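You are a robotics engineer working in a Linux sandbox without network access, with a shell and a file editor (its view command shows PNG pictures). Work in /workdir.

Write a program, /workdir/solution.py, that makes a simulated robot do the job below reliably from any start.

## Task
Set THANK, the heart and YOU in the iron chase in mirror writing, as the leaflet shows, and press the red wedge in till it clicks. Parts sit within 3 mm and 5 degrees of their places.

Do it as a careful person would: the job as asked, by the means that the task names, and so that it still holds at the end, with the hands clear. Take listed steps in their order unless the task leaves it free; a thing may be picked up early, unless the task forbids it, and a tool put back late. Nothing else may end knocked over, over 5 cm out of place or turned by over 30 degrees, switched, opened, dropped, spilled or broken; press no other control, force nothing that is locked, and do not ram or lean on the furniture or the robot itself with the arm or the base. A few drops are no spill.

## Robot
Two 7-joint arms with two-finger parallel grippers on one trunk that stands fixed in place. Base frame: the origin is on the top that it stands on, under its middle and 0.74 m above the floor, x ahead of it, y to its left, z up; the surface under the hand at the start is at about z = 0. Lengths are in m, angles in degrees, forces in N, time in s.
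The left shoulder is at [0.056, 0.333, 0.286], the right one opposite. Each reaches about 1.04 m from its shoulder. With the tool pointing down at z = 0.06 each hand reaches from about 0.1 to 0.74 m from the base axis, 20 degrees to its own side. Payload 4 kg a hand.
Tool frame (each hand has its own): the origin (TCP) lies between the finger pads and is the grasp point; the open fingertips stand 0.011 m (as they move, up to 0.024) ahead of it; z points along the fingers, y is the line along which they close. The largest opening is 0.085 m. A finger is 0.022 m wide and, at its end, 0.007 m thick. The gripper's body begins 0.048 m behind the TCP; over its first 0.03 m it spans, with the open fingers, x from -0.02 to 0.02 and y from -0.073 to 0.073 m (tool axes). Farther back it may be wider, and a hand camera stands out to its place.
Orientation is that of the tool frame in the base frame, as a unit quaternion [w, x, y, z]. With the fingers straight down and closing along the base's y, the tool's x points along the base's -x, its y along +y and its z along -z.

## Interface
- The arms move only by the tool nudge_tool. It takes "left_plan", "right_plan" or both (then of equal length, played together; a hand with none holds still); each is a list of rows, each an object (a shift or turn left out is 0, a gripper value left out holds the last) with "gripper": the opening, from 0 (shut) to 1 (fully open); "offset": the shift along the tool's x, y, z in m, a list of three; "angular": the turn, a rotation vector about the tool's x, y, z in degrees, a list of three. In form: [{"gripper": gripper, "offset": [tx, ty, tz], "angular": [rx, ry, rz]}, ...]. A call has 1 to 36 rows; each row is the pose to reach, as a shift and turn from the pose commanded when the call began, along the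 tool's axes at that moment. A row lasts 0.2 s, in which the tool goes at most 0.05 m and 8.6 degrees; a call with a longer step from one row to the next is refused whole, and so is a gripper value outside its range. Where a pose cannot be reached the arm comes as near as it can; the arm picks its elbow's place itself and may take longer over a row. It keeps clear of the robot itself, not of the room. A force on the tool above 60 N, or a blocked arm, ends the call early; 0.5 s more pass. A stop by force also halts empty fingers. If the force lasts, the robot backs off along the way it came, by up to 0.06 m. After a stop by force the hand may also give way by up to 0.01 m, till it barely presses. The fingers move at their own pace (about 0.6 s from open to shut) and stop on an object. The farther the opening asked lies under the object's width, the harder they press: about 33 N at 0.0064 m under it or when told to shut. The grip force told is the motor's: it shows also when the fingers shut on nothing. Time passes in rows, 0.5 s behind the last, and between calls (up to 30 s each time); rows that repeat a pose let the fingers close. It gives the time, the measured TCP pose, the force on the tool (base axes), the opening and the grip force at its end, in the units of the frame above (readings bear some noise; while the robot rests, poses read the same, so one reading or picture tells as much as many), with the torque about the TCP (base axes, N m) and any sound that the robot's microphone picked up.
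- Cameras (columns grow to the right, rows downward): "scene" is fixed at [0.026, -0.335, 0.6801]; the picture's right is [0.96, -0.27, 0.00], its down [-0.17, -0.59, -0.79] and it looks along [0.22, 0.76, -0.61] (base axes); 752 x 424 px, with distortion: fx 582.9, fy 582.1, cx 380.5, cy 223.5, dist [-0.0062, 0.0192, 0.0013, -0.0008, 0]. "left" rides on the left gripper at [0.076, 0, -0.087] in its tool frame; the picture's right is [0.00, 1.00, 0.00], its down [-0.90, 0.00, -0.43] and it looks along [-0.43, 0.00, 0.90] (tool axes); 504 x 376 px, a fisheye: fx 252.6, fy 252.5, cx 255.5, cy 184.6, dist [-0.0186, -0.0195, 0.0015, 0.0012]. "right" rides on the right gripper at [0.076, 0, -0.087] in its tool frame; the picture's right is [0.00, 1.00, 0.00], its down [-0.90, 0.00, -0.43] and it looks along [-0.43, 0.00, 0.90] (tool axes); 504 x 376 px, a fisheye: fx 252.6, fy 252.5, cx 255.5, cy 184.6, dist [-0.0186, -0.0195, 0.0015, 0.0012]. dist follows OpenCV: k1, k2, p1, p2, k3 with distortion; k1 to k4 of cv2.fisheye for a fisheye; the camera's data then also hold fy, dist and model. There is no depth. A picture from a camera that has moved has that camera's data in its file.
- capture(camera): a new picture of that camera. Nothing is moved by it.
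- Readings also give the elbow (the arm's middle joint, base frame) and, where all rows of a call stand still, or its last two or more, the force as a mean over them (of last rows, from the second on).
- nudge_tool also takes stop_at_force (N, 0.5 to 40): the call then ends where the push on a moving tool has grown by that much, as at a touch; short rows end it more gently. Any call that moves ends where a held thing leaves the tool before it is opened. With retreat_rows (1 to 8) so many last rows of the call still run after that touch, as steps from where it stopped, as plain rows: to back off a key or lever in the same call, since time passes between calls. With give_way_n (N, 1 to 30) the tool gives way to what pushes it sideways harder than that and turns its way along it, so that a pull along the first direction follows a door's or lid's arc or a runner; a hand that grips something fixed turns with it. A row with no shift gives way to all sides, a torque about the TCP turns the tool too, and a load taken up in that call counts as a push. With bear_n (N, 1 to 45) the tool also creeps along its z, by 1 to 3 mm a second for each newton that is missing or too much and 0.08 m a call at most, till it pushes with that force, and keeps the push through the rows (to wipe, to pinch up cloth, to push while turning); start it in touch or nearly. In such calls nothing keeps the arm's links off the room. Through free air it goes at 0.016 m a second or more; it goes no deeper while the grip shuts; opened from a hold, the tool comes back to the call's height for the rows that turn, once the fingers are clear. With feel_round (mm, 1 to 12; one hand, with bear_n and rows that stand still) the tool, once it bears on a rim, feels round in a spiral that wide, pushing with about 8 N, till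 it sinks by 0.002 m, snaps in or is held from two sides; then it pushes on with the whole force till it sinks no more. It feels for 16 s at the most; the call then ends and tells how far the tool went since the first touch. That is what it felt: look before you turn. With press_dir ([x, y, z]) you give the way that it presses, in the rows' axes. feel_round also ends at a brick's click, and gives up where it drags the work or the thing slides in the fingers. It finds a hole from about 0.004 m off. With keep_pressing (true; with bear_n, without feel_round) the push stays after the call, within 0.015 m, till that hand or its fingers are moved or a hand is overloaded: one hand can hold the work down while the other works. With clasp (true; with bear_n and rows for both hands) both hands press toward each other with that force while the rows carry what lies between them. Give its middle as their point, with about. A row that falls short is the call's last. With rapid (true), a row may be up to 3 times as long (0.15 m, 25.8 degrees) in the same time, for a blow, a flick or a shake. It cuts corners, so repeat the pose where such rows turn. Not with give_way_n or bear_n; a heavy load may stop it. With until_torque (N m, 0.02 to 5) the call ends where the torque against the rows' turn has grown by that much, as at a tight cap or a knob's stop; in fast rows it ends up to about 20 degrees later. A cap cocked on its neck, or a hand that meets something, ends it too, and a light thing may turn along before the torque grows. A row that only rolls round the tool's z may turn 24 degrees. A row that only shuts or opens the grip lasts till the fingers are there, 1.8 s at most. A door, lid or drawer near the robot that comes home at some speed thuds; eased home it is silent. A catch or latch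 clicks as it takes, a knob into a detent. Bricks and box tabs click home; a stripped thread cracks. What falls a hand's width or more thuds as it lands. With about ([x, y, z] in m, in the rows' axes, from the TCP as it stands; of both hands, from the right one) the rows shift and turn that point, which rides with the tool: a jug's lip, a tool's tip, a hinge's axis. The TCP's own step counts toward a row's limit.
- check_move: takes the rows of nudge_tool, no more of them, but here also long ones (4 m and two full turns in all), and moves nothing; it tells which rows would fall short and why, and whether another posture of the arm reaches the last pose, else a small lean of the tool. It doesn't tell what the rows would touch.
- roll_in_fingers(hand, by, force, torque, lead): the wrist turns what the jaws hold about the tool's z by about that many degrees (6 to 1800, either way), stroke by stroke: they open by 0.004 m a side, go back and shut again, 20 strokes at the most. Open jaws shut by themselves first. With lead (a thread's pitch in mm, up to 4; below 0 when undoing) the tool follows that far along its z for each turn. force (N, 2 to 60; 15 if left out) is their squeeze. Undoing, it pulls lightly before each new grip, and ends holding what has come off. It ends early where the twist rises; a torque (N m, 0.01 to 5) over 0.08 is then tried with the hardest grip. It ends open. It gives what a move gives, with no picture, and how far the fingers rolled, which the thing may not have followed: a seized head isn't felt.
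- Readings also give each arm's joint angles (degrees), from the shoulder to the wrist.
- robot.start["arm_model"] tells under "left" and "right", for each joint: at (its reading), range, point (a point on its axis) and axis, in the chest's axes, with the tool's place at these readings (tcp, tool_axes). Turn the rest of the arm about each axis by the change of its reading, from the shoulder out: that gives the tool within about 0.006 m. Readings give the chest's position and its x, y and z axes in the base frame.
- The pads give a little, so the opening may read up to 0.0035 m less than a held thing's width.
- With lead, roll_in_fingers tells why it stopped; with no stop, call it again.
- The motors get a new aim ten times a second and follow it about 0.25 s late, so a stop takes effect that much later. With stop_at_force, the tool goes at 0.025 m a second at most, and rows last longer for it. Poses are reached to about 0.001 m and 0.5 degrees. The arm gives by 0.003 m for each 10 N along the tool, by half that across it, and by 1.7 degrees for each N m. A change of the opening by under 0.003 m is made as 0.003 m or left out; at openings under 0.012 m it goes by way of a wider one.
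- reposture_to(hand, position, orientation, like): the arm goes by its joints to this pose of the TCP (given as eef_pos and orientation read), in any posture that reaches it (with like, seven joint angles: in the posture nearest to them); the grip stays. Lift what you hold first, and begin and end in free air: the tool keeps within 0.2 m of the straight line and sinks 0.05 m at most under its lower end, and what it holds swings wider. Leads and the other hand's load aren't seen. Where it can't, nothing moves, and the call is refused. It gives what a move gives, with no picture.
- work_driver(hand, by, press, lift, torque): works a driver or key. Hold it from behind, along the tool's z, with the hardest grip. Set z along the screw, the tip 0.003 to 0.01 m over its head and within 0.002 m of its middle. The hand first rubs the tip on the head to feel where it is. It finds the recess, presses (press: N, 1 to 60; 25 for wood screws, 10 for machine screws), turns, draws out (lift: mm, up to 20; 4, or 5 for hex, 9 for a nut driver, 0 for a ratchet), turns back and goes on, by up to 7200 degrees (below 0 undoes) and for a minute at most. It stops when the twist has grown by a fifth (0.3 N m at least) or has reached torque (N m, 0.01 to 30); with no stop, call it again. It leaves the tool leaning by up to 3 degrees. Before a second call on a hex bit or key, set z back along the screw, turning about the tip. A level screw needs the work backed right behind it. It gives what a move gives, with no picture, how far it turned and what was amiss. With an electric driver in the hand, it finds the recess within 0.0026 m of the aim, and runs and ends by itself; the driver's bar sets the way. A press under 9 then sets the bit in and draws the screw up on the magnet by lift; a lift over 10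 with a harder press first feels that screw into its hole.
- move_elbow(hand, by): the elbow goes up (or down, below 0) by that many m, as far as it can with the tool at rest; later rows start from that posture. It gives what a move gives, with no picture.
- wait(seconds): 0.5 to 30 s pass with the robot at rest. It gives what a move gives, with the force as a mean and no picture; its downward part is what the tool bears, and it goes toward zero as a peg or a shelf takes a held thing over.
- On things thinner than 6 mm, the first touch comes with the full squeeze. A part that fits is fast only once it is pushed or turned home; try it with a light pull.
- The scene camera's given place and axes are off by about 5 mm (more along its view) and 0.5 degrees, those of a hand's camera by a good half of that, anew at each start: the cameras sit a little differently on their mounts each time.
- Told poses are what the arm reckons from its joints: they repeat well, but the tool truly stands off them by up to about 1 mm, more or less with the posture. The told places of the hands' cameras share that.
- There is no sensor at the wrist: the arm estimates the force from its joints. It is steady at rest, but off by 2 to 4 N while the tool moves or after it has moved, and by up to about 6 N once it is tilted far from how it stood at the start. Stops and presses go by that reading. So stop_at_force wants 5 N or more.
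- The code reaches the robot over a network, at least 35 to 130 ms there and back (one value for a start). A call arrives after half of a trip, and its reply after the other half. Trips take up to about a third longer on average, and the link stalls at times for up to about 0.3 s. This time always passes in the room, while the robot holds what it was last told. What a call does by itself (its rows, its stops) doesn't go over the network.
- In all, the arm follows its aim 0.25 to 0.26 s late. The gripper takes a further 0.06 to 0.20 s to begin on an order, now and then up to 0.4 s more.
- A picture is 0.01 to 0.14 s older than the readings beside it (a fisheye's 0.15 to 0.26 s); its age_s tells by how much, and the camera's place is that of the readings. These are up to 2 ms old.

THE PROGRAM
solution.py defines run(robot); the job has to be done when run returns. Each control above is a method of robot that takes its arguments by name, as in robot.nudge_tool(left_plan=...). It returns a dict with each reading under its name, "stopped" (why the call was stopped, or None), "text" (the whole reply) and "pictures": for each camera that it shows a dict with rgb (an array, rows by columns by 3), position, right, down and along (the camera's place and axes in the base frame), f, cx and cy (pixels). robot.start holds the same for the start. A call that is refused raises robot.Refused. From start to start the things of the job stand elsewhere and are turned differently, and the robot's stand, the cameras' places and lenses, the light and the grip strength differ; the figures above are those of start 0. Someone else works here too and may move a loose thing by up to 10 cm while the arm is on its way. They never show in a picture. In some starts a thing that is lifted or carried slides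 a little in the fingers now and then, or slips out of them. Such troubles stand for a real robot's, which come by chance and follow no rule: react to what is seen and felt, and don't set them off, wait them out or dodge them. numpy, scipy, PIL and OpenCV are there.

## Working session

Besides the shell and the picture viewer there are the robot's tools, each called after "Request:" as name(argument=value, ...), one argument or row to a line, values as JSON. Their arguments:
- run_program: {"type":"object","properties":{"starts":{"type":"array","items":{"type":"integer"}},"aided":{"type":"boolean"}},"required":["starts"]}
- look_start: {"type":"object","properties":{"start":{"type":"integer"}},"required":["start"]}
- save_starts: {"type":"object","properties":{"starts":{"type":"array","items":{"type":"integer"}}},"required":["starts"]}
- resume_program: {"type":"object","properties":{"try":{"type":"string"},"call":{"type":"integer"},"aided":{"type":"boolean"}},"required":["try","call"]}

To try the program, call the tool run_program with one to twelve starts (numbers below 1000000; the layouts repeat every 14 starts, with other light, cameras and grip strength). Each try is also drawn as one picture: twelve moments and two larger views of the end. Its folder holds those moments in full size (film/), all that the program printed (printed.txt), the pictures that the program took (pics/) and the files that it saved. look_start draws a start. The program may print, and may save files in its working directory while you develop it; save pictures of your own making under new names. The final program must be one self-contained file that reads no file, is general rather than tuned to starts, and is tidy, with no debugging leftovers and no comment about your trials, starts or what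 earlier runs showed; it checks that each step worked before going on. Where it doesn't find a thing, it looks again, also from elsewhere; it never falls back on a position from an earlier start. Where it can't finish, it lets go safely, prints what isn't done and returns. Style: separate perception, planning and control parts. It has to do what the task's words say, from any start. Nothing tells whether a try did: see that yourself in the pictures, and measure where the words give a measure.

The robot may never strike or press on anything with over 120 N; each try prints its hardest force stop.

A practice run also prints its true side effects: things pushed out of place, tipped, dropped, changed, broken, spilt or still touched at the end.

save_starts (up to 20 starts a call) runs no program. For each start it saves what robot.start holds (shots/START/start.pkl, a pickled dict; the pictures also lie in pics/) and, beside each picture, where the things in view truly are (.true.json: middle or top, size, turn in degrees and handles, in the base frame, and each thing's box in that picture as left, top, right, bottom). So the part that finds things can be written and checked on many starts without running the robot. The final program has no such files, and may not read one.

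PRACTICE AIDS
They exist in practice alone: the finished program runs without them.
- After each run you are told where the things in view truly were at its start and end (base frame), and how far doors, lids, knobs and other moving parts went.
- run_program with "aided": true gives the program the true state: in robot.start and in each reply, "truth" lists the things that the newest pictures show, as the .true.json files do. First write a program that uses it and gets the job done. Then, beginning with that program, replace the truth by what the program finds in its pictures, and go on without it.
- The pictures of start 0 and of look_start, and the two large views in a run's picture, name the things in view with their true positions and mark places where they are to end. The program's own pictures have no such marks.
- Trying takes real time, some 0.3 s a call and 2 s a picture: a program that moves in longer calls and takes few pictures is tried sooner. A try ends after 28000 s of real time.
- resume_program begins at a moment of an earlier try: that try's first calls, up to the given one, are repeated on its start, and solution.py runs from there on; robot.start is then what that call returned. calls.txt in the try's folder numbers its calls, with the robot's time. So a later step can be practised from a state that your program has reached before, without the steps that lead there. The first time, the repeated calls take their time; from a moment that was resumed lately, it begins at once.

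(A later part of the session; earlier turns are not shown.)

```bash
cd /workdir; cat src/m_job.py
```

```text
# ======================================================================================================
# Control: handling the pieces
# ======================================================================================================

ENTRY_GAP = 2.5 * MM  # a letter goes down this far from its neighbour and is then slid up to it
ENTRY_TRIES = np.array([0, 1, -1, 2, -2, 3, -3]) * 0.7 * MM  # sideways, while it lands on the rim
CHANNEL_DEPTH = CHASE_RIM - CHASE_FLOOR
PRESSES = (20, 30, 38, 45)


class Upset(Exception):
    """Something went otherwise than planned; the job goes on from what is then seen."""


class Stuck(Exception):
    """The job can't be finished."""


class Hands:
    """Both arms, of which one works while the other rests."""

    def __init__(self, robot):
        self.arms = {side: Arm(robot, side) for side in SIDES}
        self.arm, self.scene = self.arms["right"], None
        self.held, self.step = None, None  # the piece in the fingers, and the step with which it was taken up

    def way_to(self, end, *onward):
        """A way that is clear of the scene and that the robot can follow, together with any legs after it."""
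        ways = clear_ways(self.arm.side, self.arm.aim, end, self.arm.parts, obstacles(self.scene))
        return next((way for way in ways if self.arm.can_follow(way, *onward)), None)

    def go(self, way, rest=3):
        arrived = self.arm.follow(way, rest=rest)
        self.check_hold()
        if not arrived:
            raise Upset("the arm was stopped on its way")

    def travel(self, pose):
        way = self.way_to(pose)
        if way:
            self.go(way)
        return bool(way)

    def rise(self):
        """Takes the hand straight up, clear of the pieces."""
        lowest = min(box.moved(self.arm.pose).corners()[:, 2].min() for box in self.arm.parts)
        if lowest < CARRY_HEIGHT - 5 * MM:
            self.arm.follow([self.arm.aim.shifted(UP * (CARRY_HEIGHT - lowest))], step=15 * MM)

    def park(self):
        resting = from_heading(self.arm.side, *RESTING[self.arm.side])
        if not near(self.arm.aim, resting, 10 * MM, 5 * DEG) and not self.travel(resting):
            self.arm.follow([self.arm.aim.shifted(UP * 0.1)])
            self.travel(resting)

    def use(self, side):
        if side != self.arm.side:
            self.park()
            self.arm = self.arms[side]
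        return self.arm

    def view_from(self, point, direction, distance, leeway, sides=None):
        """A picture of the point from about that direction; None if no hand gets there."""
        sides = sides or sorted(SIDES, key=lambda side: side != self.arm.side)
        for side, pose in viewpoints(point, direction, distance, leeway, obstacles(self.scene), sides)[:12]:
            self.use(side)
            if self.travel(pose):
                return self.arm.look()
        return None

    def take_in(self, view, looked_at=None):
        if self.scene.chase_gone(view):
            self.lose_chase()
        return self.scene.take_in(view, looked_at)

    def look(self):
        view = self.arm.look()
        self.take_in(view)
        return view

    def confirm(self, piece):
        """Looks at the piece under the hand. Tells whether it is as it was thought to be."""
        return self.take_in(self.arm.look(), piece)

    def lose_chase(self):
        self.scene.chase = None
        raise Upset("the chase isn't where it was")

    def check_hold(self):
        if self.held and self.arm.width < self.arm.opening + 3 * MM:
            self.scene.last_seen[self.held.name] = np.r_[self.arm.pose.to_world(self.arm.load.pose.p)[:2], 20 * MM]
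            name, self.held, self.arm.load = self.held.name, None, None
            raise Upset(f"{name} slipped out of the fingers")

    def first_possible(self, piece, steps):
        """The first of the steps whose moves the robot can all make, and the way to its start."""
        unreachable = set()
        for step in itertools.islice((step for step in steps if (step.side, step.grasp) not in unreachable), 60):
            arm = self.use(step.side)
            arm.set_opening(step.grasp.width + FINGER_ROOM)
            tool, down = piece.fit.pose * step.grasp.tool, step.place.pose * step.grasp.tool
            way = self.way_to(backed_off(tool), [tool])
            parts = laden_parts(step.grasp.width, Fit(piece.fit.shape, step.grasp.tool.inverse()))
            lifted = raised(tool, piece.fit.box)
            carries = clear_ways(step.side, lifted, raised(down, step.place.box), parts, obstacles(self.scene, piece))
            if not way:
                unreachable.add((step.side, step.grasp))
            elif any(arm.can_follow(way + [tool], [lifted, *carry, down]) for carry in itertools.islice(carries, 2)):
                return step, way
        return None, None

    def pick(self, piece, step, way):
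        """Takes the piece up, unless a look from just above it shows it otherwise than thought. Tells if it's held."""
        arm, scene, grasp, was_set = self.arm, self.scene, step.grasp, self.scene.is_set(piece)
        self.go(way)
        if not self.confirm(piece) or scene.is_set(piece) != was_set:
            return False
        tool = piece.fit.pose * grasp.tool
        if clearance(*stacked([tool]), grasping_parts(grasp.width), obstacles(scene, piece))[0] < -1.5 * MM:
            return False
        arm.settle_at(backed_off(tool))
        short = arm.feel_to(tool)
        if short > 2.5 * MM:
            short = arm.feel_to(tool, 10)
        if short < 2.5 * MM:
            arm.settle_at(tool)
            arm.set_opening(grasp.width - 10 * MM)
        note("picked", piece, arm, tool, short)  # dev
        if abs(arm.width - grasp.width) > (2.5 * MM if piece.read else 6 * MM):
            arm.set_opening(grasp.width + FINGER_ROOM)
            arm.follow([backed_off(tool)], step=15 * MM, rest=3)
            print(f"The grasp of {piece.name} missed.")
            piece.doubt([])
            self.confirm(piece)
            return False
        arm.opening = min(arm.opening, arm.width - 7 * MM)
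        scene.remove(piece)
        for each in self.arms.values():
            each.heard = ""
        self.held, self.step, arm.load = piece, step, Fit(piece.fit.shape, grasp.tool.inverse())
        self.go([tool.shifted(UP * 10 * MM), raised(tool, piece.fit.box)], rest=0)
        return True

    def tool_for(self, pose):
        """The tool pose that puts the held piece at this pose."""
        return pose * self.arm.load.pose.inverse()

    def deliver(self, places):
        """Puts the held piece down at the first of the places where that works."""
        if not any(map(self.put, itertools.islice(filter(self.room_at, places), 25))):
            raise Stuck(f"there is nowhere to put {self.held.name} down")

    def put(self, place):
        return self.room_at(place) and self.travel(raised(self.tool_for(place.pose), place.box)) and self.lower(place)

    def room_at(self, place):
        tool, things = self.tool_for(place.pose), obstacles(self.scene)
        free = place.level == CHASE_FLOOR or all(
            other.fit.box.distance(place.pose.p) > 22 * MM for other in self.scene.pieces)
        return free and clearance(*stacked([tool]), grasping_parts(self.step.grasp.width), things)[0] > -1.2 * MM

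    def lower(self, place):
        """From above the place, checks that it is free, sets the piece down there and lets go."""
        arm, scene, piece, in_chase = self.arm, self.scene, self.held, place.level == CHASE_FLOOR
        view = self.look()
        if not in_chase: scene.has_slid(view, arm.pose, arm.load)  # dev
        if in_chase:
            if self.slid(view):
                return False
            if not scene.measure_chase([view]):
                self.lose_chase()
            slots = Fit(place.shape, scene.slot(piece.name)).twins()
            place = replace(place, pose=min(slots, key=place.pose.angle_to))
        if not self.room_at(place):
            return False
        if not (self.enter_channel(place) if in_chase else self.touch_down(place)):
            self.rise()
            self.check_hold()
            return False
        piece.read = piece.read and piece.upright
        piece.fit = replace(place, pose=laid_flat(place.shape, arm.pose * arm.load.pose, place.level))
        piece.views, piece.looks, piece.misses, piece.moves = [], [], 0, piece.moves + 1
        scene.pieces.append(piece)
        self.let_go()
        self.confirm(piece)
        return True

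    def slid(self, view):
        """Whether the held piece has slid in the fingers, and so has to be taken anew before it is set."""
        slid = self.held.slides < 4 and self.scene.has_slid(view, self.arm.pose, self.arm.load)
        self.held.slides += int(slid)
        return slid

    def let_go(self):
        arm = self.arm
        self.held = arm.load = None
        arm.set_opening(self.step.grasp.width + FINGER_ROOM)
        away = backed_off(arm.aim)
        arm.follow([arm.aim.shifted((away.p - arm.aim.p) / 3)], step=8 * MM)
        arm.follow([away], rest=3)

    def touch_down(self, place):
        """Lowers the held piece till it touches the mat. One that has slid touches early; that is felt twice."""
        tool = self.tool_for(place.pose)
        self.arm.settle_at(raised(tool, place.box))
        for force, early in ((6, 5 * MM), (10, 18 * MM)):
            self.arm.feel_to(tool.shifted(-UP * 2 * MM), force)
            self.check_hold()
            note("touch", self.arm, tool)  # dev
            if self.arm.pose.p[2] < tool.p[2] + early:
                return True
        return False

    def enter_channel(self, place):
        """Lowers the held piece to the chase's floor a little off its neighbour and slides it home."""
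        arm, scene, name = self.arm, self.scene, self.held.name
        home, (along, across) = self.tool_for(place.pose), scene.chase.R.T[:2]
        gap = 0 if name == LINE[-1] else ENTRY_GAP
        for aside in arm.entry_aside + ENTRY_TRIES:
            entry = home.shifted(across * aside - along * gap)
            over_rim = entry.shifted(UP * (CHANNEL_DEPTH + 2.5 * MM))
            arm.settle_at(Pose((*entry.p[:2], max(arm.pose.p[2], over_rim.p[2])), entry.R))
            if arm.pose.p[2] < over_rim.p[2] + MM or arm.feel_to(over_rim) < 2 * MM:
                arm.settle_at(over_rim)
                note("over rim", arm, over_rim)  # dev
                arm.feel_to(entry, 6)
            self.check_hold()
            note("entry", arm, entry, aside, gap)  # dev
            if 3 * MM < arm.pose.p[2] - entry.p[2] < 8 * MM:
                arm.feel_to(entry, 12)
                self.check_hold()
            height = arm.pose.p[2] - entry.p[2]
            if height < 6.5 * MM:
                arm.entry_aside = np.clip((arm.entry_aside + aside) / 2, -MM, MM)
                if gap:
                    arm.follow([arm.aim.shifted(along * ((home.p - arm.pose.p) @ along))], step=1.5 * MM, rest=1)
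                    note("slid", arm, home)  # dev
                return True
            if gap and height > CHANNEL_DEPTH + 6 * MM:
                gap += 2.5 * MM
            arm.follow([arm.aim.shifted(UP * 3.5 * MM)], rest=2)
            if self.slid(arm.look()):
                break
        return False

    def press(self, wedge):
        """Presses the wedge down with shut fingertips, harder by steps, till it clicks."""
        for side, tool in pressing_poses(self.scene, wedge)[:12]:
            arm = self.use(side)
            arm.set_opening(0)
            above = tool.shifted(UP * 25 * MM)
            way = self.way_to(above, [tool])
            if way:
                break
        else:
            raise Stuck("the wedge can't be reached to press it")
        self.go(way)
        self.look()
        arm.settle_at(above)
        for force in (7, 10):
            if arm.pose.p[2] > tool.p[2] + 3 * MM:
                arm.feel_to(tool, force)
        note("on wedge", arm, tool)  # dev
        for force in PRESSES:
            if self.clicked or not -6 * MM < arm.pose.p[2] - tool.p[2] < 8 * MM:
                break
            arm.follow([arm.aim], rest=7, bear_n=force, press_dir=(-UP @ arm.aim.R).tolist())
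            note("pressed", arm, tool, force)  # dev
            arm.aim = arm.pose
        arm.follow([arm.aim.shifted(UP * 70 * MM)], step=12 * MM, rest=2)
        arm.aim = arm.pose

    @property
    def clicked(self):
        return any(word in arm.heard for arm in self.arms.values() for word in ("snap", "click"))

    def withdraw(self):
        """Leaves the hands empty and clear of the work; what is still held is lowered till it rests."""
        arm = self.arm
        if self.held:
            arm.feel_to(arm.pose.shifted(-UP * arm.load.box.moved(arm.pose).corners()[:, 2].min()))
            self.let_go()
        self.rise()
        if self.scene:
            self.park()


# ======================================================================================================
# Control: the job
# ======================================================================================================

MOST_ACTIONS = 150


class Job:
    def __init__(self, robot):
        self.robot, self.hands = robot, Hands(robot)
        self.overviews = []
        self.surveys = self.searches = self.presses = 0
        self.stations = []  # those not yet visited in the present search
        self.proofread = False

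    @property
    def scene(self):
        return self.hands.scene

    def do(self):
        for _ in range(MOST_ACTIONS):
            try:
                if self.next_action():
                    return
            except Upset as upset:
                print(f"Going on after a mishap: {upset}.")
                self.hands.rise()
        raise Stuck("it took too many tries")

    def next_action(self):
        """Does the next thing that the scene calls for. Tells whether the job is done."""
        scene, hands = self.scene, self.hands
        if scene is None:
            self.find_workplace()
        elif scene.chase is None:
            self.survey()
        elif hands.held:
            hands.deliver(Routes(scene, hands.held).stages_for(hands.step))
        elif scene.still_to_set():
            self.work_on(scene.still_to_set()[0])
        else:
            return self.lock()
        return False

    def work_on(self, name):
        scene, last = self.scene, name == LINE[-1]
        piece, unread = scene.named(name), [piece for piece in scene.pieces if not piece.read]
        note("action", self, name)  # dev
        self.proofread = self.proofread and last
        if last and not self.proofread:
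            self.inspect_line()
            self.proofread = True
        elif piece:
            self.searches, self.stations = 0, []
            self.bring(piece)
        elif name in scene.last_seen:
            self.look_at(scene.last_seen.pop(name), direction_of(scene.board.yaw, 10 * DEG), 0.22, 50 * DEG)
        elif unread:
            self.read(sorted(reversed(unread), key=lambda piece: piece.name != name))
        else:
            self.search(name)

    def find_workplace(self):
        """Finds the board and the leaflet, in the first pictures or else in more from high up."""
        hands, views = self.hands, self.overviews
        views += [hands.arms[camera].view_of(picture) if camera in SIDES else View(picture)
                  for camera, picture in self.robot.start.get("pictures", {}).items()]
        board, more = find_board(views) if views else None, self.views_from_above()
        while board is None:
            views.append(next(more, None))
            if views[-1] is None:
                raise Stuck("the board wasn't found")
            board = find_board(views)
        hands.scene = Scene(board, find_leaflet(views, board))
        for side in SIDES:
            hands.use(side)

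    def views_from_above(self):
        yield View(self.robot.capture(camera="scene")["pictures"]["scene"])
        for side, bearings in (("left", (30, -20, 65)), ("right", (60, 30, -30, 5))):
            arm = self.hands.arms[side]
            for bearing in bearings:
                way = swing_between(side, arm.aim, from_heading(side, bearing * DEG, 0.33, 0.36, 0, 0, 0))
                if arm.can_follow(way) and arm.follow(way, rest=3):
                    yield arm.look()

    def survey(self):
        """Goes over the board with both cameras, checks them against the mat and finds the chase and the pieces."""
        hands, rough = self.hands, self.scene.board
        if self.surveys == 8:
            raise Stuck("the chase wasn't found")
        stations = survey_stations(rough, self.surveys)
        self.surveys += 1
        views = [view for side, share in (("left", stations[:2:-1]), ("right", stations[:6])) for station in share
                 if (view := hands.view_from(*station, 0.21, 50 * DEG, [side]))]
        board = views and calibrate(views, rough, [arm.bias for arm in hands.arms.values()])
        chase = board and find_chase(views, board)
        if chase:
            chase, _ = fit_chase(views, chase, [], (5, 4, 3, 2), 5 * MM)
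            hands.scene = Scene(board, find_leaflet(self.overviews + views, board), chase)
            hands.scene.add_pieces(views)

    def look_at(self, point, direction, distance, leeway, piece=None):
        view = self.hands.view_from(point, direction, distance, leeway)
        if view:
            self.hands.take_in(view, piece)
        return view

    def read(self, pieces):
        """Looks closer at one of the unread pieces; when looks don't help, moves one whose face is hidden."""
        for piece in pieces:
            direction = next_look(piece)
            if direction is not None:
                piece.looks.append(direction)
                self.look_at(piece.fit.pose.p, direction, 0.155, 32 * DEG, piece)
                return
        for piece in pieces:
            if piece.upright and self.scene.named(piece.name) is None:
                piece.read = True
                return
        if not any(self.move(piece, may_set=False, may_turn_over=piece.facing_known or piece.moves > 0)
                   for piece in pieces if not piece.upright and not piece.given_up):
            self.scene.remove(pieces[0])

    def search(self, name):
        """Looks at one more place for a missing piece."""
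        scene = self.scene
        if not self.stations:
            if self.searches == 3:
                raise Stuck(f"{name} wasn't found")
            self.searches += 1
            self.stations = survey_stations(scene.board, self.searches)
        self.stations.sort(key=lambda station: np.linalg.norm(station[0] - self.hands.arm.pose.p))
        self.look_at(*self.stations.pop(0), 0.21 + 0.02 * self.searches, 50 * DEG)
        if not self.stations and scene.named(name) is None:
            view = self.look_at(scene.slot(name).p, direction_of(scene.chase.yaw, 40 * DEG), 0.17, 45 * DEG)
            if view:
                scene.try_slot(name, view)

    def bring(self, piece):
        """Moves a piece on towards its slot, after clearing away what lies there or keeps the fingers from it."""
        scene = self.scene
        if piece.given_up:
            raise Stuck(f"{piece.name} can't be {'taken up' if piece.misses else 'set'}")
        if self.clear_away(in_the_way(scene, piece)) or self.move(piece, may_set=piece.fit.level is not None):
            return
        piece.misses += 1
        if piece.misses == 1 or not self.clear_away(crowding(scene, piece)):
            piece.doubt(piece.views[-1:])

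    def clear_away(self, pieces):
        """Moves one of these pieces aside; spare letters stay where they are. Tells whether there was one to try."""
        return any(self.move(piece, may_set=False) for piece in pieces if not piece.spare and not piece.given_up)

    def move(self, piece, may_set, may_turn_over=True):
        """Makes the next step of a piece's way. Tells whether there was one to try."""
        hands, routes = self.hands, Routes(self.scene, piece, may_turn_over)
        step, way = hands.first_possible(piece, routes.steps(may_set))
        note("step", piece, step)  # dev
        if step is None:
            return False
        tool, slides = piece.fit.pose * step.grasp.tool, piece.slides
        if not hands.pick(piece, step, way):
            piece.failures += [tool] * (piece.misses > 0)
            piece.misses += 1
        elif not hands.put(step.place):
            piece.failures += [step.place.pose * step.grasp.tool] * (piece.slides == slides)
            hands.deliver(routes.stages_for(step))
        return True

    def lock(self):
        """Presses the wedge in and looks the line over. Tells whether it has clicked and all is in its place."""
        if not self.hands.clicked:
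            if self.presses == 4:
                raise Stuck("the wedge doesn't click")
            self.presses += 1
            self.hands.press(self.scene.named(LINE[-1]))
        self.inspect_line()
        return self.hands.clicked and not self.scene.still_to_set()

    def inspect_line(self):
        """Reads and measures all that stands in the chase anew."""
        scene, direction = self.scene, direction_of(self.scene.chase.yaw + 150 * DEG, 10 * DEG)
        views = list(filter(None, (self.look_at(scene.chase.to_world((x * MM, 0, 30 * MM)), direction, 0.17, 45 * DEG)
                                   for x in (70, 0, -70))))
        if views:
            scene.measure_chase(views)
            for piece in [piece for piece in scene.pieces if piece.fit.level == CHASE_FLOOR]:
                if piece in scene.pieces:
                    piece.views = list(views)
                    scene.identify(piece)
        note("line", scene)  # dev

    def undone(self):
        missing = self.scene.still_to_set() if self.scene and self.scene.chase else LINE
        return [f"{name} isn't set" for name in missing] + ["the wedge hasn't clicked"] * (not self.hands.clicked)


def run(robot):
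    job = Job(robot)
    try:
        job.do()
        print("The line is set and the wedge has clicked in.")
    except (Stuck, robot.Refused) as trouble:
        print(f"Stopped because {trouble}. Not done: {', '.join(job.undone()) or 'the last check'}.")
    try:
        job.hands.withdraw()
    except (Upset, robot.Refused) as trouble:
        print(f"The hand didn't get back to its resting place: {trouble}.")
```

```bash
cd /workdir; cat src/a_base.py src/b_type.py src/f_scene.py
```

```text
"""Sets THANK, the heart and YOU in the iron chase in mirror writing and locks the line with the wedge.

Lengths are in metres, angles in radians unless a name says degrees, poses are in the robot's base frame.
A piece's own frame has x along the line of type, y towards the head of its letter and z out of its face.
"""
import copy
import itertools
import math
from dataclasses import dataclass, field, replace
from functools import cached_property, lru_cache

import cv2
import numpy as np
from scipy.ndimage import maximum_filter
from scipy.spatial.transform import Rotation

MM = 0.001
DEG = math.pi / 180
UP = np.array([0.0, 0.0, 1.0])

# ======================================================================================================
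# Geometry
# ======================================================================================================


def turn(vector):
    """Rotation matrix of a rotation vector."""
    return cv2.Rodrigues(np.asarray(vector, float))[0]


def turn_vector(matrix):
    return Rotation.from_matrix(matrix).as_rotvec()


def about_z(angle):
    return turn(UP * angle)


def unit(vector):
    return vector / (np.linalg.norm(vector, axis=-1, keepdims=True) + 1e-12)


def wrap(angle):
    return (angle + math.pi) % (2 * math.pi) - math.pi


def direction_of(bearing, slope):
    """The unit vector that is tipped off the vertical by slope, towards that bearing."""
    return about_z(bearing) @ (math.sin(slope), 0, math.cos(slope))


def angle_between(a, b):
    return math.acos(np.clip(unit(a) @ unit(b), -1, 1))


class Pose:
    """A rigid frame: origin p and axes R (as columns)."""

    def __init__(self, p=(0, 0, 0), R=np.eye(3)):
        self.p, self.R = np.array(p, float), np.array(R, float)

    @staticmethod
    def flat(x, y, yaw, z=0.0):
        return Pose((x, y, z), about_z(yaw))

    def __mul__(self, other):
        return Pose(self.p + self.R @ other.p, self.R @ other.R)

    def inverse(self):
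        return Pose(-self.R.T @ self.p, self.R.T)

    def to_world(self, points):
        return np.asarray(points) @ self.R.T + self.p

    def to_local(self, points):
        return (np.asarray(points) - self.p) @ self.R

    def shifted(self, shift):
        return Pose(self.p + shift, self.R)

    def stepped(self, step):
        """Shifted by step[:3] and turned by step[3:], both along its own axes."""
        return self * Pose(step[:3], turn(step[3:]))

    @property
    def yaw(self):
        return math.atan2(self.R[1, 0], self.R[0, 0])

    def angle_to(self, other):
        return math.acos(np.clip((np.trace(self.R.T @ other.R) - 1) / 2, -1, 1))


def near(a, b, distance, angle):
    return np.linalg.norm(a.p - b.p) < distance and a.angle_to(b) < angle


CORNERS = np.array(list(itertools.product((-1.0, 1.0), repeat=3)))


class Box:
    def __init__(self, pose, half):
        self.pose, self.half = pose, np.array(half, float)

    def moved(self, frame):
        return Box(frame * self.pose, self.half)

    def grown(self, margin):
        return Box(self.pose, self.half + margin)

    def corners(self):
        return self.pose.to_world(CORNERS * self.half)

    def distance(self, points):
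        """Signed distance of points from the surface, below 0 inside."""
        q = np.abs(self.pose.to_local(points)) - self.half
        return np.linalg.norm(np.maximum(q, 0), axis=-1) + np.minimum(q.max(axis=-1), 0)

    def hit(self, origin, rays):
        """How far along each ray the box is met; infinite for a miss."""
        o, d = self.pose.to_local(origin), rays @ self.pose.R + 1e-12
        a, b = (-self.half - o) / d, (self.half - o) / d
        near, far = np.minimum(a, b).max(axis=-1), np.maximum(a, b).min(axis=-1)
        return np.where((near < far) & (near > 0), near, np.inf)


def hidden(eye, points, boxes):
    """Whether any of the boxes stands between the eye and each point."""
    rays = points - eye
    return np.any([box.hit(eye, rays) < 1 for box in boxes] + [np.zeros(points.shape[:-1], bool)], axis=0)


def arc(centre, radii, start, end, power=1.0):
    """Points on an ellipse between two angles in degrees; a power below 1 squares it off."""
    angles = np.linspace(start, end, 2 + abs(end - start) // 20) * DEG
    circle = np.stack([np.cos(angles), np.sin(angles)], axis=1)
    return (np.sign(circle) * np.abs(circle) ** power * radii + centre).tolist()


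def mirrored(half):
    return half + [(-x, y) for x, y in reversed(half)]


def half_turned(half):
    return half + [(-x, -y) for x, y in half]


# Width of each block and the outline of its raised face in millimetres, as seen from above: in mirror writing.
FACES = {
    "T": (19, mirrored([(8, 11.8), (8, 7.9), (2, 7.9), (2, -11.8)])),
    "H": (22, mirrored([(5.5, 2), (5.5, 11.8), (9.5, 11.8), (9.5, -11.8), (5.5, -11.8), (5.5, -2)])),
    "A": (23, mirrored([(0, 6), (2.7, -1.8), (0, -1.8), (0, -6), (4.3, -6), (6, -11.8), (10, -11.8), (2.8, 11.8),
                        (0, 11.8)])),
    "N": (22, half_turned([(-9.5, -11.8), (-9.5, 11.8), (-5.6, 11.8), (-5.6, -4), (5, 11.8)])),
    "K": (21, [(9, 11.8), (5, 11.8), (5, 2.3), (-4, 11.8), (-8.8, 11.8), (-0.7, 2), (-8.8, -11.8), (-4, -11.8),
               (2.3, -2), (5, -4), (5, -11.8), (9, -11.8)]),
    "heart": (26, mirrored([(0, 8)] + arc((5.6, 5.5), (6, 6), 140, -35) + [(0, -12)])),
    "Y": (22, mirrored([(0, 4), (5.3, 11.6), (10, 11.6), (2, -0.3), (2, -11.8)])),
    "O": (20, arc((0, 0), (8.8, 11.9), 0, 360, 0.8) + arc((0, 0), (4.6, 7.7), 360, 0, 0.8)),
    "U": (20, mirrored(arc((0, -3), (4.6, 4.6), -90, 0) + [(4.6, 11.8), (8.5, 11.8)]
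                       + arc((0, -3), (8.5, 8.6), 0, -90))),
    "S": (18, half_turned(arc((0, 5), (7.2, 6.9), 150, -70) + arc((0, -5), (3.2, 2.9), 110, 330))),
    "E": (17, [(7, 11.8), (-7, 11.8), (-7, 7.8), (3, 7.8), (3, 2), (-5, 2), (-5, -2), (3, -2), (3, -7.8), (-7, -7.8),
               (-7, -11.8), (7, -11.8)]),
}
LINE = ("T", "H", "A", "N", "K", "heart", "Y", "O", "U", "wedge")
SAME_TURNED_ROUND = ("H", "N", "O", "S", "wedge")
RELIEF = 2.5 * MM
CHAMFER = 3.5 * MM
SKIN = np.array([p for p in itertools.product(np.linspace(-1, 1, 7), repeat=3) if np.sort(np.abs(p))[1] == 1])


class Shape:
    """A kind of piece about the middle of its bounding box: a convex body and, on type, a raised face."""

    def __init__(self, name, size, outline=()):
        self.name, self.half = name, np.array(size) * MM / 2
        self.skin = SKIN * self.half
        self.face = np.array([[(x * MM, y * MM, self.half[2] - RELIEF * k) for x, y in outline] for k in (1, 0.5, 0)])
        self.middle = -UP * RELIEF / 2 * bool(outline)
        self.body = CORNERS * (self.half + self.middle) + self.middle
        if name == "wedge":
            low = CORNERS[:, 2] < 0
            foot, inward = self.body[low], CORNERS[low] * (-1, 0, 0)
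            self.body = np.vstack([self.body[~low], foot + UP * CHAMFER, foot + inward * CHAMFER])
        ends = self.body.min(axis=0), self.body.max(axis=0)
        self.sides = [(axis, sign, end[axis], np.isclose(self.body[:, axis], end[axis]))
                      for axis in range(3) for sign, end in zip((-1, 1), ends)]
        self.redness = np.float32({"wedge": (1, 1, 1, 1), "heart": (0, 0, 0, 1)}.get(name, (0, 0, 0, 0)))


SHAPES = {name: Shape(name, (width, 28, 23), outline) for name, (width, outline) in FACES.items()}
SHAPES["wedge"] = Shape("wedge", (18, 28, 20))
PLAIN_BLOCK = Shape("block", (23.5, 23.5, 22))


# ======================================================================================================
# Perception: keeping track of where everything is
# ======================================================================================================

CLEAR_LEAD = 1.35  # by this factor a fit has to beat every other reading of a piece
POOR_FIT = 0.4  # a fit that leaves this share of a patch unexplained is no piece


@dataclass(eq=False)
class Piece:
    fit: Fit
    views: list  # the pictures since it last moved
    read: bool = False  # whether its kind and its way up are known
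    guesses: list = field(default_factory=list)  # the fits that those pictures don't rule out
    looks: list = field(default_factory=list)  # the directions from which a closer look has been tried
    moves: int = 0  # how often it has been put down
    slides: int = 0  # how often it has slid in the fingers
    misses: int = 0  # how often in a row it couldn't be taken up
    failures: list = field(default_factory=list)  # tool poses at which it couldn't be taken up or put down

    @property
    def name(self):
        return self.fit.shape.name

    @property
    def upright(self):
        return self.fit.pose.R[2, 2] > 0.7

    @property
    def spare(self):
        return self.read and self.name not in LINE

    @property
    def given_up(self):
        return self.moves > 9 or self.misses > 9

    @property
    def facing_known(self):
        return all(fit.pose.R[:, 2] @ self.fit.pose.R[:, 2] > 0.7 for fit in self.guesses)

    def keep(self, view):
        """Adds a view, and drops all but the nearest few."""
        self.views = sorted(self.views + [view], key=lambda view: np.linalg.norm(view.pose.p - self.fit.pose.p))[:6]

    def doubt(self, views):
        """Has the piece read anew, starting from these views."""
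        self.views, self.looks, self.read = list(views), [], False


class Scene:
    def __init__(self, board, leaflet, chase=None):
        self.board, self.leaflet, self.chase = board, leaflet, chase  # there is no chase till a survey has found it
        self.pieces, self.last_seen = [], {}

    def others(self, piece):
        return [other for other in self.pieces if other is not piece]

    def surroundings(self, piece=None):
        return Surroundings(self.board, self.chase, self.leaflet, [other.fit.box for other in self.others(piece)])

    def named(self, name):
        return next((piece for piece in self.pieces if piece.read and piece.name == name), None)

    def slot(self, name):
        """Where a piece belongs: the type is set close from the start of the line, the wedge fills the rest."""
        before = sum(2 * SHAPES[other].half[0] + 0.1 * MM for other in LINE[:LINE.index(name)])
        half = SHAPES[name].half
        x = CHANNEL_HALF[0] - before - half[0]
        if name == LINE[-1]:
            x = (x + half[0] - CHANNEL_HALF[0]) / 2
        return self.chase * Pose((x, 0, CHASE_FLOOR + half[2]))

    def is_set(self, piece):
        if piece is None or piece.name not in LINE or piece.fit.level != CHASE_FLOOR:
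            return False
        slot = self.slot(piece.name)
        return np.linalg.norm(piece.fit.pose.p - slot.p) < 3 * MM and any(
            pose.angle_to(slot) < 7 * DEG for pose in piece.fit.twins())

    def still_to_set(self):
        return [name for name in LINE if not self.is_set(self.named(name))]

    def remove(self, piece):
        self.pieces.remove(piece)
        if piece.read:
            self.last_seen[piece.name] = piece.fit.pose.p

    def add_pieces(self, views):
        new = [Piece(Fit(PLAIN_BLOCK, Pose(spot)), list(views)) for spot in piece_spots(views, self.surroundings())]
        self.pieces += new
        for piece in new:
            self.identify(piece)

    def try_slot(self, name, view):
        """Adds the piece if the view shows it in its slot, where it doesn't stand out from what is next to it."""
        piece = Piece(Fit(SHAPES[name], self.slot(name), level=CHASE_FLOOR), [view])
        patches = patches_of([view], piece.fit.box.grown(3 * MM), self.surroundings())
        free = all(np.linalg.norm(other.fit.pose.p - piece.fit.pose.p) > 14 * MM for other in self.pieces)
        note("try_slot", name, patches and round(missed_share(patches, piece.fit), 2))  # dev
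        if free and patches and missed_share(patches, piece.fit) < POOR_FIT:
            self.pieces.append(piece)
            self.identify(piece)

    def identify(self, piece):
        """Fits the piece to all its views. What was thought so far stands unless something else fits clearly better."""
        old, surroundings, new = piece.fit, self.surroundings(piece), piece.fit.shape is PLAIN_BLOCK
        patches = patches_of(piece.views, old.box.grown(5 * MM if new else 3 * MM), surroundings)
        if not patches:
            return self.remove(piece) if new else None
        taken = {other.name for other in self.others(piece) if other.read}

        def doubt(fit):
            return fit.doubt * (1.25 if fit.shape.name in taken else 1)

        kept = [] if new else [fitted(patches, old.shape, old.pose, old.level, surroundings)]
        fits = rivals(patches, kept[0], surroundings) if piece.read else recognise(patches, old.pose.p, surroundings)
        fits = sorted(kept + list(filter(surroundings.allows, fits)), key=doubt)
        if not fits:
            return self.remove(piece)
        stands = kept and doubt(kept[0]) < (1.3 if piece.read else 1.1) * doubt(fits[0])
        piece.fit = best = kept[0] if stands else fits[0]
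        note("identify", piece, fits, patches, self, old)  # dev
        if missed_share(patches, best) > POOR_FIT or np.linalg.norm(best.pose.p - old.pose.p) > 30 * MM:
            return self.remove(piece)
        piece.guesses = [fit for fit in fits if doubt(fit) < CLEAR_LEAD * doubt(best)]
        face_seen = not best.shape.face.size or any(
            patch.distance < 0.3 and patch.frame.R[:, 2] @ best.pose.R[:, 2] < -0.5 for patch in patches)
        piece.read = bool(piece.read and stands) or face_seen and all(best.agrees_with(fit) for fit in piece.guesses)
        for other in self.others(piece):
            other.read = other.read and not (piece.read and other.name == piece.name)
            if best.box.distance(other.fit.pose.p) < 4 * MM:
                self.remove(other)

    def take_in(self, view, looked_at=None):
        """Forgets the loose pieces that the view shows to be gone, measures the one looked at and adds new ones.
        Tells whether the one looked at is as it was thought to be."""
        for piece in [piece for piece in self.pieces if piece is looked_at or not self.is_set(piece)]:
            for patch in patches_of([view], piece.fit.box.grown(3 * MM), self.surroundings(piece)):
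                if patch.lacks(piece.fit):
                    note("gone", piece, patch, self)  # dev
                    self.remove(piece)
                else:
                    piece.keep(view)
        same = looked_at in self.pieces and self.measure(looked_at, view)
        self.add_pieces([view])
        return same and looked_at in self.pieces

    def measure(self, piece, view):
        """Fits a piece to a close view. Tells whether that has left its kind and its place much the same."""
        old, surroundings = piece.fit, self.surroundings(piece)
        close = patches_of([view], old.box.grown(3 * MM), surroundings)
        if not close:
            note("unseen", piece)  # dev
            return True
        glimpse = refine(close, old.shape, refine(close, old.shape, old.pose, FLAT, blur=2.0).pose, FLAT)
        note("confirm", piece, glimpse, close)  # dev
        if not near(glimpse.pose, old.pose, 5 * MM, 10 * DEG) or missed_share(close, glimpse) > 0.3:
            piece.doubt([view])
        self.identify(piece)
        if piece.read and piece.fit.level is not None:
            piece.fit = fitted(close, piece.fit.shape, piece.fit.pose, piece.fit.level, surroundings)
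        return piece.fit.shape is old.shape and near(piece.fit.pose, old.pose, 7 * MM, 12 * DEG)

    def chase_gone(self, view):
        """Whether the mat shows where the chase's rim should be."""
        rim = self.chase.to_world(CHASE_OUTER[0] - 6 * MM * CHASE_OUTER[1])
        green = view.values(view.green, rim)[np.linalg.norm(rim - view.pose.p, axis=1) < 0.3]
        return (green > 0.7).sum() > 12 + 0.15 * np.isfinite(green).sum()

    def measure_chase(self, views):
        """Fits the chase anew; what stands in it is taken to have moved along. Tells whether its rim was found."""
        chase, share = fit_chase(views, self.chase, [piece.fit.box for piece in self.pieces], (5, 4, 3, 2), 2 * MM)
        note("chase", self.chase, chase, share)  # dev
        if share > 0.5:
            for piece in self.pieces:
                if piece.fit.level == CHASE_FLOOR:
                    piece.fit = replace(piece.fit, pose=chase * self.chase.inverse() * piece.fit.pose)
            self.chase = chase
        return share > 0.5

    def has_slid(self, view, tool, load):
        """Whether the view shows a held piece clearly off the place between the pads where it was grasped."""
        bare, held = copy.copy(view), load.box.moved(tool)
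        bare.load = []
        patch = Patch(bare, held.grown(6 * MM), self.surroundings())
        shifts = np.array([(x, 0, z) for x in np.arange(-6, 6.1, 1.5) for z in range(0, 13, 2)]) * MM @ tool.R.T
        costs = np.array([np.square(patch.errors(load.shape, held.pose.shifted(shift))).sum() for shift in shifts])
        seen = np.linalg.norm(np.cross(shifts, patch.frame.R[:, 2]), axis=1)
        note("hold", self, bare, tool, load, shifts, costs, seen)  # dev
        return costs[seen > 3.5 * MM].min() < 0.6 * costs[seen < 2 * MM].min()
```

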